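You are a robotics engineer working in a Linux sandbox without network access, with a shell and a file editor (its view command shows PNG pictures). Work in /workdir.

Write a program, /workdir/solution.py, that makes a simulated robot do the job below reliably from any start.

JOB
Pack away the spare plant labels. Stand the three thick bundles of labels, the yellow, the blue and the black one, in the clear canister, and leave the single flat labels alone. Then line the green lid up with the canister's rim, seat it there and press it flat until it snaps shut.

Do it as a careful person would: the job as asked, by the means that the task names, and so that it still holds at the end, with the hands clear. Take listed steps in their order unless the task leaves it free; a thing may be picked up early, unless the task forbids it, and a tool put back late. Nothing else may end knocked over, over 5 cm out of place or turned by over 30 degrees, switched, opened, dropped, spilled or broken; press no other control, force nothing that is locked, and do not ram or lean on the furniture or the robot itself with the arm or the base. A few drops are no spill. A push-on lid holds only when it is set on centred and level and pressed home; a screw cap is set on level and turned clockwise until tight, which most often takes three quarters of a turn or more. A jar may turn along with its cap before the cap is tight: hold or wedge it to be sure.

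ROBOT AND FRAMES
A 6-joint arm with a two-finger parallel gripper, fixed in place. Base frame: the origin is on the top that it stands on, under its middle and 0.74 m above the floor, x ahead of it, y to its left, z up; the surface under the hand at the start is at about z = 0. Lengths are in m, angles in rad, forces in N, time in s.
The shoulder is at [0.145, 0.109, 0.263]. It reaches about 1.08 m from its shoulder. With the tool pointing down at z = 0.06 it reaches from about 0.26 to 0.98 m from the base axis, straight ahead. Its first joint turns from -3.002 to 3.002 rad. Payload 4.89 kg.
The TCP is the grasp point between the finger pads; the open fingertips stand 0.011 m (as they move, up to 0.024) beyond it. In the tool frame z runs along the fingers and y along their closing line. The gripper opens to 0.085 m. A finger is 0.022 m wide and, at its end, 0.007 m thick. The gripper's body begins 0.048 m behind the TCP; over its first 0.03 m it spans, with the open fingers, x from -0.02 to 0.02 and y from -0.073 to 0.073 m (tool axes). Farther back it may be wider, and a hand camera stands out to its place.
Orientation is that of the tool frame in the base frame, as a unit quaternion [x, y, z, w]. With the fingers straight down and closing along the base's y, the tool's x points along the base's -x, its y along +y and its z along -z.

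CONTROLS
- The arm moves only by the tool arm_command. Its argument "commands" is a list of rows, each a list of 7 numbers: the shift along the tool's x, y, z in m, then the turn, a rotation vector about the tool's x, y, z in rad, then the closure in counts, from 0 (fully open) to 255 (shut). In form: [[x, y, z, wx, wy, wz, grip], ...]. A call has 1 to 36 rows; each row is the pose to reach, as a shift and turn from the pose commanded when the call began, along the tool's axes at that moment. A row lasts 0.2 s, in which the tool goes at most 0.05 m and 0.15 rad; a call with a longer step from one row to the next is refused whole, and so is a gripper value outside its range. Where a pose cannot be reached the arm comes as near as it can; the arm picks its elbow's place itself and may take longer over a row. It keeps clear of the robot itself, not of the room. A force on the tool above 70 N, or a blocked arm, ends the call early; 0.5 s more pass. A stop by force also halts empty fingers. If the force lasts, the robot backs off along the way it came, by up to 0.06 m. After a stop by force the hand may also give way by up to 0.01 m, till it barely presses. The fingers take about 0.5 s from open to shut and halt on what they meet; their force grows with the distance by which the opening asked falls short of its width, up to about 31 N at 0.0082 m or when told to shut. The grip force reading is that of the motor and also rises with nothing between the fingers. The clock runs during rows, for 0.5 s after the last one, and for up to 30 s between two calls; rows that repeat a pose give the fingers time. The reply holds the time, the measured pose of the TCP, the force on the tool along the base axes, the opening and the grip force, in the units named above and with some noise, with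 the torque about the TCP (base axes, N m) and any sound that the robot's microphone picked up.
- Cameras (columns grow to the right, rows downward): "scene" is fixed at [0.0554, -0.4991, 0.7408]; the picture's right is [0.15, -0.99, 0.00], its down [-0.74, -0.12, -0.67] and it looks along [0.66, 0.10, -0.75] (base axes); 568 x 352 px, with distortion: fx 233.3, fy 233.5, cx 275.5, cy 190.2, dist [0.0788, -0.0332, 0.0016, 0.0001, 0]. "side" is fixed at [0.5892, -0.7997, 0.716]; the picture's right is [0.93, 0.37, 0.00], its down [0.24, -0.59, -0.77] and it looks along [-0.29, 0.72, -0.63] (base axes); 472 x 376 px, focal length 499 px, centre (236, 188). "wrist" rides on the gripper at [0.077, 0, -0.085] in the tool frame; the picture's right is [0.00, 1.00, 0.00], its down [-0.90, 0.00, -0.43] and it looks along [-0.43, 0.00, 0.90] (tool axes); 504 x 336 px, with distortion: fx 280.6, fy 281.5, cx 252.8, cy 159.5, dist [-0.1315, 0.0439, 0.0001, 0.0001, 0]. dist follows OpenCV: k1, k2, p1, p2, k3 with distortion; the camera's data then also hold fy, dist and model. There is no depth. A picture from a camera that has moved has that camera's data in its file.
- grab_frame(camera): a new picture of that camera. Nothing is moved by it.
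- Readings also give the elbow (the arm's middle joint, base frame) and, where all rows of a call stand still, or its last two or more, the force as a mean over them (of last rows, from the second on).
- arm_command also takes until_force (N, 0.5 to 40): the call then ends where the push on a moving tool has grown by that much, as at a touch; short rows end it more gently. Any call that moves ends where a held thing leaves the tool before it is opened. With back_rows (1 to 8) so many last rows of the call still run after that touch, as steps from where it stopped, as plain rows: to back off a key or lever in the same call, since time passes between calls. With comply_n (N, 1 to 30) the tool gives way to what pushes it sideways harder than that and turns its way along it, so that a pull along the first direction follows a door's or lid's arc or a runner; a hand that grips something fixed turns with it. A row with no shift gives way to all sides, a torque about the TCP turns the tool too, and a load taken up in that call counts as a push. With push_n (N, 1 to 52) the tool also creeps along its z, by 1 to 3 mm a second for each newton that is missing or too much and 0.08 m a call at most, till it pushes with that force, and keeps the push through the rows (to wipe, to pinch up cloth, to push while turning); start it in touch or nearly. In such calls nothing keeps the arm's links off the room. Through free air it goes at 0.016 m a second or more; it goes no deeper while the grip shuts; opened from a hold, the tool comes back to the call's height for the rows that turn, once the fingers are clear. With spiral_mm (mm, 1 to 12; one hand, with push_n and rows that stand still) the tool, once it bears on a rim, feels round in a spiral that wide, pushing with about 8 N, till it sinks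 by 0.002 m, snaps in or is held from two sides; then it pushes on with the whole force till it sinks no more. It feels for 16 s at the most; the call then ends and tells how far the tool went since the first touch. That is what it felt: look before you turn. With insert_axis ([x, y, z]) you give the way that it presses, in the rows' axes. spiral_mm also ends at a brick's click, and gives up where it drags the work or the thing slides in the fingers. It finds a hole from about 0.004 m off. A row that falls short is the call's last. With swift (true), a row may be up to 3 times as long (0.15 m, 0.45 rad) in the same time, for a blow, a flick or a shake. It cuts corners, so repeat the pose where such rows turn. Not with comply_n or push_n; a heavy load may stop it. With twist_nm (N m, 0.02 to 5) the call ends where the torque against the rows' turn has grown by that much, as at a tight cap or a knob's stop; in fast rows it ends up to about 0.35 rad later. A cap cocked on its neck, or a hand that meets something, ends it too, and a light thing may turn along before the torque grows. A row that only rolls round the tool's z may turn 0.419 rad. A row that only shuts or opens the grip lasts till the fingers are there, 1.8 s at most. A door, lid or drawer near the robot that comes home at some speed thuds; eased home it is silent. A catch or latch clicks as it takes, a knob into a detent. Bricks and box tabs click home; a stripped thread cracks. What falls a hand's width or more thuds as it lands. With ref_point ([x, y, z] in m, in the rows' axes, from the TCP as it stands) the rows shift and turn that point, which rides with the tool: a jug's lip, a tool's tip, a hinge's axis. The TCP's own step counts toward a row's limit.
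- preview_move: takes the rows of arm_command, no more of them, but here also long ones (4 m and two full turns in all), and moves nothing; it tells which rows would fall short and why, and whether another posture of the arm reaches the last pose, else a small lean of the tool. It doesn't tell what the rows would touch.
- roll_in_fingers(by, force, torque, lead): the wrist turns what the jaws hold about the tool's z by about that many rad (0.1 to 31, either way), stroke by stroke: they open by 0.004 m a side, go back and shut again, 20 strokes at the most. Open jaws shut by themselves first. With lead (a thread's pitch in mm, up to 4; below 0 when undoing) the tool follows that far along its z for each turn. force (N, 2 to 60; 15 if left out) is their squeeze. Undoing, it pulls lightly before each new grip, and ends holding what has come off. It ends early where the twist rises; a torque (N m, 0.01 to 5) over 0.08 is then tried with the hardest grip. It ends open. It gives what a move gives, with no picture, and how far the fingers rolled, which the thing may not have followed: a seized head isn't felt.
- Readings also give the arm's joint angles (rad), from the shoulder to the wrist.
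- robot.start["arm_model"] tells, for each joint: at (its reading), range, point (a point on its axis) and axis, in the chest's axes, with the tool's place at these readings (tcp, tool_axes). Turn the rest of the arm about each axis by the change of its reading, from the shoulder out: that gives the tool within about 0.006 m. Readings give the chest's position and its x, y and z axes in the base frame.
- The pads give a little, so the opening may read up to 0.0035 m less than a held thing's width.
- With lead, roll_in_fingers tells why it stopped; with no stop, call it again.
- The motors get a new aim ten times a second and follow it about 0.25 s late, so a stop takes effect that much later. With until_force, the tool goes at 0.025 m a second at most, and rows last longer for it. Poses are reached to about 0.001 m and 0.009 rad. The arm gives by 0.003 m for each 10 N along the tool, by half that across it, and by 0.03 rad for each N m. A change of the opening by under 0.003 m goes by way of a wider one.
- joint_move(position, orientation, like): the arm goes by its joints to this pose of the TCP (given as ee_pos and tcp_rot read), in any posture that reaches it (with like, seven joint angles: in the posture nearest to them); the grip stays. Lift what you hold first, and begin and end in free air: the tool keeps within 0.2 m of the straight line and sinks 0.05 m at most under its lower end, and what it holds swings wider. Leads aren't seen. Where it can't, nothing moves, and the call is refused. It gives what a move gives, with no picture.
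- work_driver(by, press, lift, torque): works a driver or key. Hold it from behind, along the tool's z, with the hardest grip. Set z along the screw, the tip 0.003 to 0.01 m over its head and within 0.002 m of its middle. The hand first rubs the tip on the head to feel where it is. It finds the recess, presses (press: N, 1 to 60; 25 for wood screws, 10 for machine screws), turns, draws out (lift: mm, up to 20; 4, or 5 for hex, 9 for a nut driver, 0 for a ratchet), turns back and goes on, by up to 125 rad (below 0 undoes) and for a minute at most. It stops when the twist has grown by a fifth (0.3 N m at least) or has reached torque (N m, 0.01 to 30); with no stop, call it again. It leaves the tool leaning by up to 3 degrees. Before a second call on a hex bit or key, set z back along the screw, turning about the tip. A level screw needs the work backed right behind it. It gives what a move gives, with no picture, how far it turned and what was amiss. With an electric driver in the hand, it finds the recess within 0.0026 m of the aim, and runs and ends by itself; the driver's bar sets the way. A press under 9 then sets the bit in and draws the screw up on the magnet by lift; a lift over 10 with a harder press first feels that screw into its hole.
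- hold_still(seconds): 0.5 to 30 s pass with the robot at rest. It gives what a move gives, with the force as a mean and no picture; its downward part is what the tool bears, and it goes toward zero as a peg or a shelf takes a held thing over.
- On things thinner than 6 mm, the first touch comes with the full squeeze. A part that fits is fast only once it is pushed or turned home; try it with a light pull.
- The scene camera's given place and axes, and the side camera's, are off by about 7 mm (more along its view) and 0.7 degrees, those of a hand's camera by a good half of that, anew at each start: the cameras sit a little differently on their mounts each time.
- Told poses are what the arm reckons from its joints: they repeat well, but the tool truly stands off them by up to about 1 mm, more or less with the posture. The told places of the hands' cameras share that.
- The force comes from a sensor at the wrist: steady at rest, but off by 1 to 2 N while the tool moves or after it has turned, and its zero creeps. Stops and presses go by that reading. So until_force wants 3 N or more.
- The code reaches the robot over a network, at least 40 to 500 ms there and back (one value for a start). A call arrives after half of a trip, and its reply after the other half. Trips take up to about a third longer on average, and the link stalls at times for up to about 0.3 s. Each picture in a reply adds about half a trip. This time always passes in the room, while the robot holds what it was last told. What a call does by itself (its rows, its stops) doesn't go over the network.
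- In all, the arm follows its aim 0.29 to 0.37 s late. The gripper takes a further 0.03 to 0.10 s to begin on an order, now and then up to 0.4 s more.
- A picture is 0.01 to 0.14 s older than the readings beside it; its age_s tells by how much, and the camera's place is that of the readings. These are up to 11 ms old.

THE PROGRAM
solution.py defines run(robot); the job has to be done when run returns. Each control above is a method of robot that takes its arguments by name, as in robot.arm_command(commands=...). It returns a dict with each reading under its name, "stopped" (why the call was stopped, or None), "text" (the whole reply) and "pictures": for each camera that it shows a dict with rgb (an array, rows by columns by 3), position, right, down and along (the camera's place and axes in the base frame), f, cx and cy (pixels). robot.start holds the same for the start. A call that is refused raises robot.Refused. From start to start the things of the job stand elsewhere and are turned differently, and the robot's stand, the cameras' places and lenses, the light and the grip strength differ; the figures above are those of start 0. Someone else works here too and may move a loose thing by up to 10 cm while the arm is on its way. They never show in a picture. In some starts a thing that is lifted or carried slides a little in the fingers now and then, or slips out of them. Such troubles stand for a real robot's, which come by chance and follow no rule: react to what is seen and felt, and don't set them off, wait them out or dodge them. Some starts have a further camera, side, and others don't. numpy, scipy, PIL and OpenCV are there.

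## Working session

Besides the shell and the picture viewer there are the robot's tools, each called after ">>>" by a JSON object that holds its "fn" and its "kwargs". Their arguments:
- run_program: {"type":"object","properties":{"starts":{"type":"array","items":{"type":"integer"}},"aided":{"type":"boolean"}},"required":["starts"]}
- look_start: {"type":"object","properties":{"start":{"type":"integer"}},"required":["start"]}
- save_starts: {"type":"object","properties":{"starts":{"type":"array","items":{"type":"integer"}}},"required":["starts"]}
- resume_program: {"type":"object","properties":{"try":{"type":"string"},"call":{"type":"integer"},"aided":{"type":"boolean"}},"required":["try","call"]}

Start 0 reads:
time: 0.0
ee_pos: [0.5264, -0.1921, 0.4828]
tcp_rot: [0.0, 1.0, 0.0, 0.0]
wrist_force: [0.0, 0.0, 0.0]
wrist_torque: [0.0, 0.0, 0.0]
grip_width: 0.0851
gripper_force: 0.1
joint angles: [-0.66, -0.009, 0.0, 1.485, 1.477, 1.571, -0.66]
elbow: [0.0609, 0.008, 0.6882]
chest position: [0.0002, 0.0, 0.2629]
chest axes: [[1.0, 0.0, 0.0], [0.0, 1.0, 0.0], [0.0, 0.0, 1.0]]
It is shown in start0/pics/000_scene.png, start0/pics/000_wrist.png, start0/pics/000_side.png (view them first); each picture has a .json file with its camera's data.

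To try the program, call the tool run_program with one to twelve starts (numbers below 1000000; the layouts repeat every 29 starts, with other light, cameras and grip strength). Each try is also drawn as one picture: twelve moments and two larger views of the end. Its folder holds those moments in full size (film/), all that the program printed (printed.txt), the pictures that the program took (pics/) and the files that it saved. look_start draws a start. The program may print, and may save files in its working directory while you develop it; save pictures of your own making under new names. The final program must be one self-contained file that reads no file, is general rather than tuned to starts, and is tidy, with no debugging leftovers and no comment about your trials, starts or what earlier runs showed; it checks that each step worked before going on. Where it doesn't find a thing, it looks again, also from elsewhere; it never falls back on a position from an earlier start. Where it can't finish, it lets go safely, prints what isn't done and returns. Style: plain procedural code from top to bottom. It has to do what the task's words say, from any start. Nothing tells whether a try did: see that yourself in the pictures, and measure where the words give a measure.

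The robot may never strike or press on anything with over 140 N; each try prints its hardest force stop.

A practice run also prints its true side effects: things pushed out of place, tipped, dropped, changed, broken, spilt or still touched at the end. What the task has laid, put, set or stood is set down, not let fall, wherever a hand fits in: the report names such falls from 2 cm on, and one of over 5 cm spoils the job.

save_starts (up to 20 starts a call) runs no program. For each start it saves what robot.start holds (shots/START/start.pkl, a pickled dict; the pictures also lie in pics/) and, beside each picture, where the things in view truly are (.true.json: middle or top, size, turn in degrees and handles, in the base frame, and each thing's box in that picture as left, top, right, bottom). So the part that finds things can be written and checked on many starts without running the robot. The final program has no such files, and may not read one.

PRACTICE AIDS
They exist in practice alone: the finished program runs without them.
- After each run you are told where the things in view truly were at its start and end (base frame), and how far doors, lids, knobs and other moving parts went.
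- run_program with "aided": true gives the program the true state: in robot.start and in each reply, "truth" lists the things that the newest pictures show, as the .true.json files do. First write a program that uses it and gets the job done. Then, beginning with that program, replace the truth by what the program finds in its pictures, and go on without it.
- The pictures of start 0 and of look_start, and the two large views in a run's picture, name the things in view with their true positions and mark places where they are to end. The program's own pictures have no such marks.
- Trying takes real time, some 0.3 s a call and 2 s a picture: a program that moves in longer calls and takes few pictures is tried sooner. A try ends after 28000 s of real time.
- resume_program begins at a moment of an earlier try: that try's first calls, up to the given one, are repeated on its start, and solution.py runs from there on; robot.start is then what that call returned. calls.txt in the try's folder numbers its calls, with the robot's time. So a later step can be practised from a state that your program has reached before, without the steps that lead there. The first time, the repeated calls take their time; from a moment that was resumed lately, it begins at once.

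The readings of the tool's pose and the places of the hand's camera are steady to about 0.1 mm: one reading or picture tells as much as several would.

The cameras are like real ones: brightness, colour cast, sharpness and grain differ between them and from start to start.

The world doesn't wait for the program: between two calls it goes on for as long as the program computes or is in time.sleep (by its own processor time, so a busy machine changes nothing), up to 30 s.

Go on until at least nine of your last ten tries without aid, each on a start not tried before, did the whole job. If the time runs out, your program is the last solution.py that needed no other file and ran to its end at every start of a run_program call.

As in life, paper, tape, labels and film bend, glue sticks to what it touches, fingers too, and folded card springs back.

```bash
cd /workdir; ls -laR . | head -50; for f in start0/pics/*.json; do echo $f; cat $f; echo; done; nproc; free -g; python3 -c "import cv2, scipy, numpy; print(cv2.__version__, scipy.__version__, numpy.__version__)"; pip list 2>/dev/null
```

```text
.:
total 16
drwxr-xr-x  4 agent agent 4096 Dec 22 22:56 .
drwxr-xr-x 22 root  root  4096 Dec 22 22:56 ..
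drwxr-xr-x  2 agent agent 4096 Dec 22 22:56 pics
drwxr-xr-x  3 agent agent 4096 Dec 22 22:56 start0

./pics:
total 8
drwxr-xr-x 2 agent agent 4096 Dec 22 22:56 .
drwxr-xr-x 4 agent agent 4096 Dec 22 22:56 ..

./start0:
total 12
drwxr-xr-x 3 agent agent 4096 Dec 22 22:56 .
drwxr-xr-x 4 agent agent 4096 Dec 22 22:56 ..
drwxr-xr-x 2 agent agent 4096 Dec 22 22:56 pics

./start0/pics:
total 788
drwxr-xr-x 2 agent agent   4096 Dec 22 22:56 .
drwxr-xr-x 3 agent agent   4096 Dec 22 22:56 ..
-rw-r--r-- 1 agent agent    276 Jan  1  1970 000_scene.json
-rw-r--r-- 1 agent agent 269491 Jan  1  1970 000_scene.png
-rw-r--r-- 1 agent agent    197 Jan  1  1970 000_side.json
-rw-r--r-- 1 agent agent 299405 Jan  1  1970 000_side.png
-rw-r--r-- 1 agent agent    272 Jan  1  1970 000_wrist.json
-rw-r--r-- 1 agent agent 210364 Jan  1  1970 000_wrist.png
start0/pics/000_scene.json
{"position": [0.0554, -0.4991, 0.7408], "right": [0.1544, -0.988, 0.0], "down": [-0.7374, -0.1152, -0.6656], "along": [0.6576, 0.1028, -0.7463], "f": 233.3, "cx": 275.5, "cy": 190.2, "fy": 233.5, "dist": [0.0788, -0.0332, 0.0016, 0.0001, 0], "model": "radial", "age_s": 0.095}
start0/pics/000_side.json
{"position": [0.5892, -0.7997, 0.716], "right": [0.9276, 0.3735, 0.0], "down": [0.2361, -0.5865, -0.7748], "along": [-0.2894, 0.7187, -0.6322], "f": 498.9, "cx": 236.0, "cy": 188.0, "age_s": 0.075}
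start0/pics/000_wrist.json
{"position": [0.4498, -0.1918, 0.5676], "right": [-0.0004, 1.0, 0.0001], "down": [0.903, 0.0004, 0.4296], "along": [0.4296, 0.0003, -0.903], "f": 280.6, "cx": 252.8, "cy": 159.5, "fy": 281.5, "dist": [-0.1315, 0.0439, 0.0001, 0.0001, 0], "model": "radial", "age_s": 0.032}
2
               total        used        free      shared  buff/cache   available
Mem:               3           0           3           0           0           3
Swap:              0           0           0
4.12.0 1.16.1 2.3.5
```

View /workdir/start0/pics/000_scene.png

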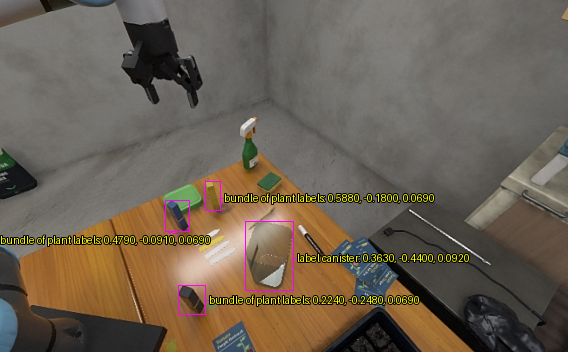

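View /workdir/start0/pics/000_wrist.png

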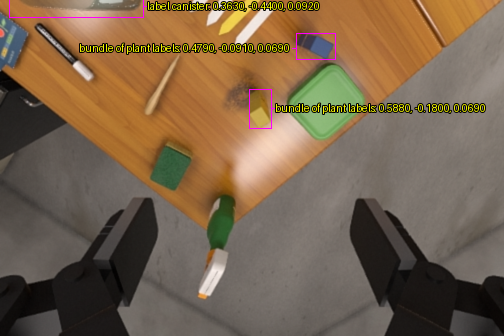

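View /workdir/start0/pics/000_side.png

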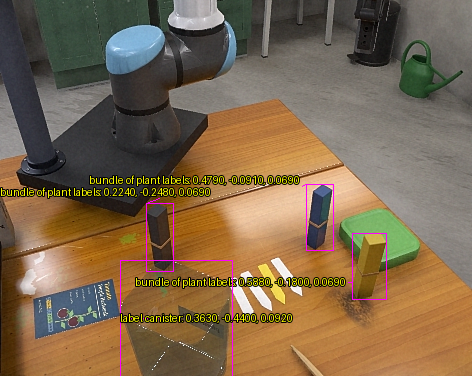

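>>> {"fn": "save_starts", "kwargs": {"starts": [0,1,2,3,4,5,6,7,8,9,10,11,12,13,14,15,16,17,18,19]}}

```text
shots/0: start.pkl, pics/000_scene.true.json, pics/000_wrist.true.json, pics/000_side.true.json
shots/1: start.pkl, pics/000_scene.true.json, pics/000_wrist.true.json, pics/000_side.true.json
shots/2: start.pkl, pics/000_scene.true.json, pics/000_wrist.true.json, pics/000_side.true.json
shots/3: start.pkl, pics/000_scene.true.json, pics/000_wrist.true.json, pics/000_side.true.json
shots/4: start.pkl, pics/000_scene.true.json, pics/000_wrist.true.json, pics/000_side.true.json
shots/5: start.pkl, pics/000_scene.true.json, pics/000_wrist.true.json, pics/000_side.true.json
shots/6: start.pkl, pics/000_scene.true.json, pics/000_wrist.true.json, pics/000_side.true.json
shots/7: start.pkl, pics/000_scene.true.json, pics/000_wrist.true.json, pics/000_side.true.json
shots/8: start.pkl, pics/000_scene.true.json, pics/000_wrist.true.json, pics/000_side.true.json
shots/9: start.pkl, pics/000_scene.true.json, pics/000_wrist.true.json, pics/000_side.true.json
shots/10: start.pkl, pics/000_scene.true.json, pics/000_wrist.true.json, pics/000_side.true.json
shots/11: start.pkl, pics/000_scene.true.json, pics/000_wrist.true.json, pics/000_side.true.json
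shots/12: start.pkl, pics/000_scene.true.json, pics/000_wrist.true.json, pics/000_side.true.json
shots/13: start.pkl, pics/000_scene.true.json, pics/000_wrist.true.json, pics/000_side.true.json
shots/14: start.pkl, pics/000_scene.true.json, pics/000_wrist.true.json, pics/000_side.true.json
shots/15: start.pkl, pics/000_scene.true.json, pics/000_wrist.true.json, pics/000_side.true.json
shots/16: start.pkl, pics/000_scene.true.json, pics/000_wrist.true.json, pics/000_side.true.json
shots/17: start.pkl, pics/000_scene.true.json, pics/000_wrist.true.json, pics/000_side.true.json
shots/18: start.pkl, pics/000_scene.true.json, pics/000_wrist.true.json, pics/000_side.true.json
shots/19: start.pkl, pics/000_scene.true.json, pics/000_wrist.true.json, pics/000_side.true.json
```

```bash
cd /workdir; ls -R shots | head -40; for f in shots/0/pics/*true.json; do echo $f; cat $f; echo; done; python3 -c "
import pickle
d=pickle.load(open('shots/0/start.pkl','rb'))
for k,v in d.items():
    if k!='pictures': print(k,v)
for k,v in d['pictures'].items(): print(k,{a:(b if a!='rgb' else b.shape) for a,b in v.items()})
"
```

```text
shots:
0
1
10
11
12
13
14
15
16
17
18
19
2
3
4
5
6
7
8
9

shots/0:
pics
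start.pkl

shots/0/pics:
000_scene.json
000_scene.png
000_scene.true.json
000_side.json
000_side.png
000_side.true.json
000_wrist.json
000_wrist.png
000_wrist.true.json

shots/1:
pics
start.pkl
shots/0/pics/000_scene.true.json
{"time_s": 0.0, "things": [{"name": "bundle of plant labels", "centre": [0.588, -0.18, 0.069], "size": [0.025, 0.031, 0.138], "yaw": -57.0, "tilt": 0, "foot_top_z": [0.0, 0.138], "box": [205, 181, 220, 210]}, {"name": "label canister", "centre": [0.363, -0.44, 0.092], "size": [0.124, 0.112, 0.184], "yaw": 174.0, "tilt": 0, "foot_top_z": [0.0, 0.184], "box": [245, 221, 293, 290]}, {"name": "bundle of plant labels", "centre": [0.224, -0.248, 0.069], "size": [0.025, 0.031, 0.138], "yaw": 169.0, "tilt": 0, "foot_top_z": [0.0, 0.138], "box": [178, 285, 205, 314]}, {"name": "bundle of plant labels", "centre": [0.479, -0.091, 0.069], "size": [0.025, 0.031, 0.138], "yaw": 156.0, "tilt": 0, "foot_top_z": [0.0, 0.138], "box": [165, 200, 189, 231]}]}
shots/0/pics/000_side.true.json
{"time_s": 0.0, "things": [{"name": "bundle of plant labels", "centre": [0.588, -0.18, 0.069], "size": [0.025, 0.031, 0.138], "yaw": -57.0, "tilt": 0, "foot_top_z": [0.0, 0.138], "box": [352, 233, 386, 299]}, {"name": "label canister", "centre": [0.363, -0.44, 0.092], "size": [0.124, 0.112, 0.184], "yaw": 174.0, "tilt": 0, "foot_top_z": [0.0, 0.184], "box": [120, 260, 232, 376]}, {"name": "bundle of plant labels", "centre": [0.224, -0.248, 0.069], "size": [0.025, 0.031, 0.138], "yaw": 169.0, "tilt": 0, "foot_top_z": [0.0, 0.138], "box": [146, 203, 173, 271]}, {"name": "bundle of plant labels", "centre": [0.479, -0.091, 0.069], "size": [0.025, 0.031, 0.138], "yaw": 156.0, "tilt": 0, "foot_top_z": [0.0, 0.138], "box": [306, 184, 333, 250]}]}
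shots/0/pics/000_wrist.true.json
{"time_s": 0.0, "things": [{"name": "bundle of plant labels", "centre": [0.588, -0.18, 0.069], "size": [0.025, 0.031, 0.138], "yaw": -57.0, "tilt": 0, "foot_top_z": [0.0, 0.138], "box": [249, 89, 271, 128]}, {"name": "label canister", "centre": [0.363, -0.44, 0.092], "size": [0.124, 0.112, 0.184], "yaw": 174.0, "tilt": 0, "foot_top_z": [0.0, 0.184], "box": [9, -24, 143, 17]}, {"name": "bundle of plant labels", "centre": [0.224, -0.248, 0.069], "size": [0.025, 0.031, 0.138], "yaw": 169.0, "tilt": 0, "foot_top_z": [0.0, 0.138]}, {"name": "bundle of plant labels", "centre": [0.479, -0.091, 0.069], "size": [0.025, 0.031, 0.138], "yaw": 156.0, "tilt": 0, "foot_top_z": [0.0, 0.138], "box": [296, 33, 335, 59]}]}
stopped None
text time: 0.0
ee_pos: [0.5264, -0.1921, 0.4828]
tcp_rot: [0.0, 1.0, 0.0, 0.0]
wrist_force: [0.0, 0.0, 0.0]
wrist_torque: [0.0, 0.0, 0.0]
grip_width: 0.0851
gripper_force: 0.1
joint angles: [-0.66, -0.009, 0.0, 1.485, 1.477, 1.571, -0.66]
elbow: [0.0609, 0.008, 0.6882]
chest position: [0.0002, 0.0, 0.2629]
chest axes: [[1.0, 0.0, 0.0], [0.0, 1.0, 0.0], [0.0, 0.0, 1.0]]
time 0.0
ee_pos [0.5264, -0.1921, 0.4828]
tcp_rot [0.0, 1.0, 0.0, 0.0]
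wrist_force [0.0, 0.0, 0.0]
wrist_torque [0.0, 0.0, 0.0]
grip_width 0.0851
gripper_force 0.1
joint angles [-0.66, -0.009, 0.0, 1.485, 1.477, 1.571, -0.66]
elbow [0.0609, 0.008, 0.6882]
chest position [0.0002, 0.0, 0.2629]
chest axes [[1.0, 0.0, 0.0], [0.0, 1.0, 0.0], [0.0, 0.0, 1.0]]
arm_model {'at': [-0.65956, -0.00908, 0.0, 1.48562, 1.47655, 1.57097, -0.65991], 'range': [[-2.96706, 2.96706], [-1.65806, 1.95477], [0.0, 0.0], [0.03491, 2.86234], [-1.15192, 4.76475], [-2.96706, 2.96706], [-3.05433, 3.05433]], 'point': [[0.06, 0.0, 0.0], [0.1446, 0.1091, 0.0], [0.1446, 0.1091, 0.0], [0.0613, 0.0079, 0.425], [0.3697, -0.2313, 0.4619], [0.4475, -0.1309, 0.4619], [0.5265, -0.1922, 0.3619]], 'axis': [[0.0, 0.0, 1.0], [0.6128, 0.7902, 0.0], [0.0, 0.0, 0.0], [0.6128, 0.7902, 0.0], [-0.6128, -0.7902, 0.0], [-0.7902, 0.6128, 0.0], [-0.0001, -0.0001, -1.0]], 'slides': [False, False, False, False, False, False, False], 'tcp': [0.5265, -0.1922, 0.2199], 'tool_axes': [[-1.0, -0.0004, 0.0001], [-0.0004, 1.0, -0.0001], [-0.0001, -0.0001, -1.0]]}
scene {'position': array([ 0.0554, -0.4991,  0.7408]), 'right': array([ 0.1544, -0.988 ,  0.    ]), 'down': array([-0.7374, -0.1152, -0.6656]), 'along': array([ 0.6576,  0.1028, -0.7463]), 'f': 233.3, 'cx': 275.5, 'cy': 190.2, 'fy': 233.5, 'dist': array([ 0.0788, -0.0332,  0.0016,  0.0001,  0.    ]), 'model': 'radial', 'age_s': 0.095, 'rgb': (352, 568, 3)}
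wrist {'position': array([ 0.4498, -0.1918,  0.5676]), 'right': array([-4.e-04,  1.e+00,  1.e-04]), 'down': array([9.030e-01, 4.000e-04, 4.296e-01]), 'along': array([ 4.296e-01,  3.000e-04, -9.030e-01]), 'f': 280.6, 'cx': 252.8, 'cy': 159.5, 'fy': 281.5, 'dist': array([-1.315e-01,  4.390e-02,  1.000e-04,  1.000e-04,  0.000e+00]), 'model': 'radial', 'age_s': 0.032, 'rgb': (336, 504, 3)}
side {'position': array([ 0.5892, -0.7997,  0.716 ]), 'right': array([0.9276, 0.3735, 0.    ]), 'down': array([ 0.2361, -0.5865, -0.7748]), 'along': array([-0.2894,  0.7187, -0.6322]), 'f': 498.9, 'cx': 236.0, 'cy': 188.0, 'age_s': 0.075, 'rgb': (376, 472, 3)}
```

>>> {"fn": "save_starts", "kwargs": {"starts": [20,21,22,23,24,25,26,27,28,29,30,31,32,33,34,35,36,37,38,39]}}

```text
shots/20: start.pkl, pics/000_scene.true.json, pics/000_wrist.true.json, pics/000_side.true.json
shots/21: start.pkl, pics/000_scene.true.json, pics/000_wrist.true.json, pics/000_side.true.json
shots/22: start.pkl, pics/000_scene.true.json, pics/000_wrist.true.json, pics/000_side.true.json
shots/23: start.pkl, pics/000_scene.true.json, pics/000_wrist.true.json, pics/000_side.true.json
shots/24: start.pkl, pics/000_scene.true.json, pics/000_wrist.true.json, pics/000_side.true.json
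shots/25: start.pkl, pics/000_scene.true.json, pics/000_wrist.true.json, pics/000_side.true.json
shots/26: start.pkl, pics/000_scene.true.json, pics/000_wrist.true.json, pics/000_side.true.json
shots/27: start.pkl, pics/000_scene.true.json, pics/000_wrist.true.json, pics/000_side.true.json
shots/28: start.pkl, pics/000_scene.true.json, pics/000_wrist.true.json, pics/000_side.true.json
shots/29: start.pkl, pics/000_scene.true.json, pics/000_wrist.true.json, pics/000_side.true.json
shots/30: start.pkl, pics/000_scene.true.json, pics/000_wrist.true.json, pics/000_side.true.json
shots/31: start.pkl, pics/000_scene.true.json, pics/000_wrist.true.json, pics/000_side.true.json
shots/32: start.pkl, pics/000_scene.true.json, pics/000_wrist.true.json, pics/000_side.true.json
shots/33: start.pkl, pics/000_scene.true.json, pics/000_wrist.true.json, pics/000_side.true.json
shots/34: start.pkl, pics/000_scene.true.json, pics/000_wrist.true.json, pics/000_side.true.json
shots/35: start.pkl, pics/000_scene.true.json, pics/000_wrist.true.json, pics/000_side.true.json
shots/36: start.pkl, pics/000_scene.true.json, pics/000_wrist.true.json, pics/000_side.true.json
shots/37: start.pkl, pics/000_scene.true.json, pics/000_wrist.true.json, pics/000_side.true.json
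shots/38: start.pkl, pics/000_scene.true.json, pics/000_wrist.true.json, pics/000_side.true.json
shots/39: start.pkl, pics/000_scene.true.json, pics/000_wrist.true.json, pics/000_side.true.json
```

```bash
cd /workdir; mkdir -p dev out; cat > dev/list.py <<'E'
import pickle,json,glob,numpy as np,cv2
for s in range(40):
    d=pickle.load(open(f'shots/{s}/start.pkl','rb'))
    th={}
    for f in glob.glob(f'shots/{s}/pics/*true.json'):
        for t in json.load(open(f))['things']:
            th[(t['name'],tuple(t['centre']))]=t
    print(s,d['ee_pos'],d['tcp_rot'],{k:(v['rgb'].shape[:2],v['f'],np.round(v['position'],2).tolist()) for k,v in d['pictures'].items()})
    for k,t in sorted(th.items()): print('    ',t['name'],t['centre'],t['size'],t['yaw'],t['tilt'],t.get('foot_top_z'),[x for x in t if x not in('name','centre','size','yaw','tilt','foot_top_z','box')])
E
python3 dev/list.py
```

```text
0 [0.5264, -0.1921, 0.4828] [0.0, 1.0, 0.0, 0.0] {'scene': ((352, 568), 233.3, [0.06, -0.5, 0.74]), 'wrist': ((336, 504), 280.6, [0.45, -0.19, 0.57]), 'side': ((376, 472), 498.9, [0.59, -0.8, 0.72])}
     bundle of plant labels [0.224, -0.248, 0.069] [0.025, 0.031, 0.138] 169.0 0 [0.0, 0.138] []
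     bundle of plant labels [0.479, -0.091, 0.069] [0.025, 0.031, 0.138] 156.0 0 [0.0, 0.138] []
     bundle of plant labels [0.588, -0.18, 0.069] [0.025, 0.031, 0.138] -57.0 0 [0.0, 0.138] []
     label canister [0.363, -0.44, 0.092] [0.124, 0.112, 0.184] 174.0 0 [0.0, 0.184] []
1 [0.5658, 0.2481, 0.4455] [0.0, 1.0, 0.0, 0.0] {'scene': ((352, 568), 280.2, [0.06, 0.5, 0.58]), 'wrist': ((336, 504), 280.6, [0.49, 0.25, 0.53]), 'side': ((376, 472), 516.5, [0.0, -0.76, 1.17])}
     bundle of plant labels [0.301, -0.177, 0.069] [0.025, 0.031, 0.138] 88.0 0 [0.0, 0.138] []
     bundle of plant labels [0.385, -0.126, 0.069] [0.025, 0.031, 0.138] -156.0 0 [0.0, 0.138] []
     bundle of plant labels [0.452, 0.051, 0.069] [0.025, 0.031, 0.138] 21.0 0 [0.0, 0.138] []
     canister lid [0.45, 0.19, 0.014] [0.133, 0.121, 0.027] 180.0 0 [0.0, 0.027] []
     label canister [0.529, -0.262, 0.092] [0.124, 0.112, 0.184] -1.0 0 [0.0, 0.184] []
     plant mister [0.8, 0.225, 0.112] [0.099, 0.052, 0.225] -160.0 0 [0.0, 0.225] []Traceback (most recent call last):
  File "/workdir/dev/list.py", line 9, in <module>
    for k,t in sorted(th.items()): print('    ',t['name'],t['centre'],t['size'],t['yaw'],t['tilt'],t.get('foot_top_z'),[x for x in t if x not in('name','centre','size','yaw','tilt','foot_top_z','box')])
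                                                                      ~^^^^^^^^
KeyError: 'size'
```

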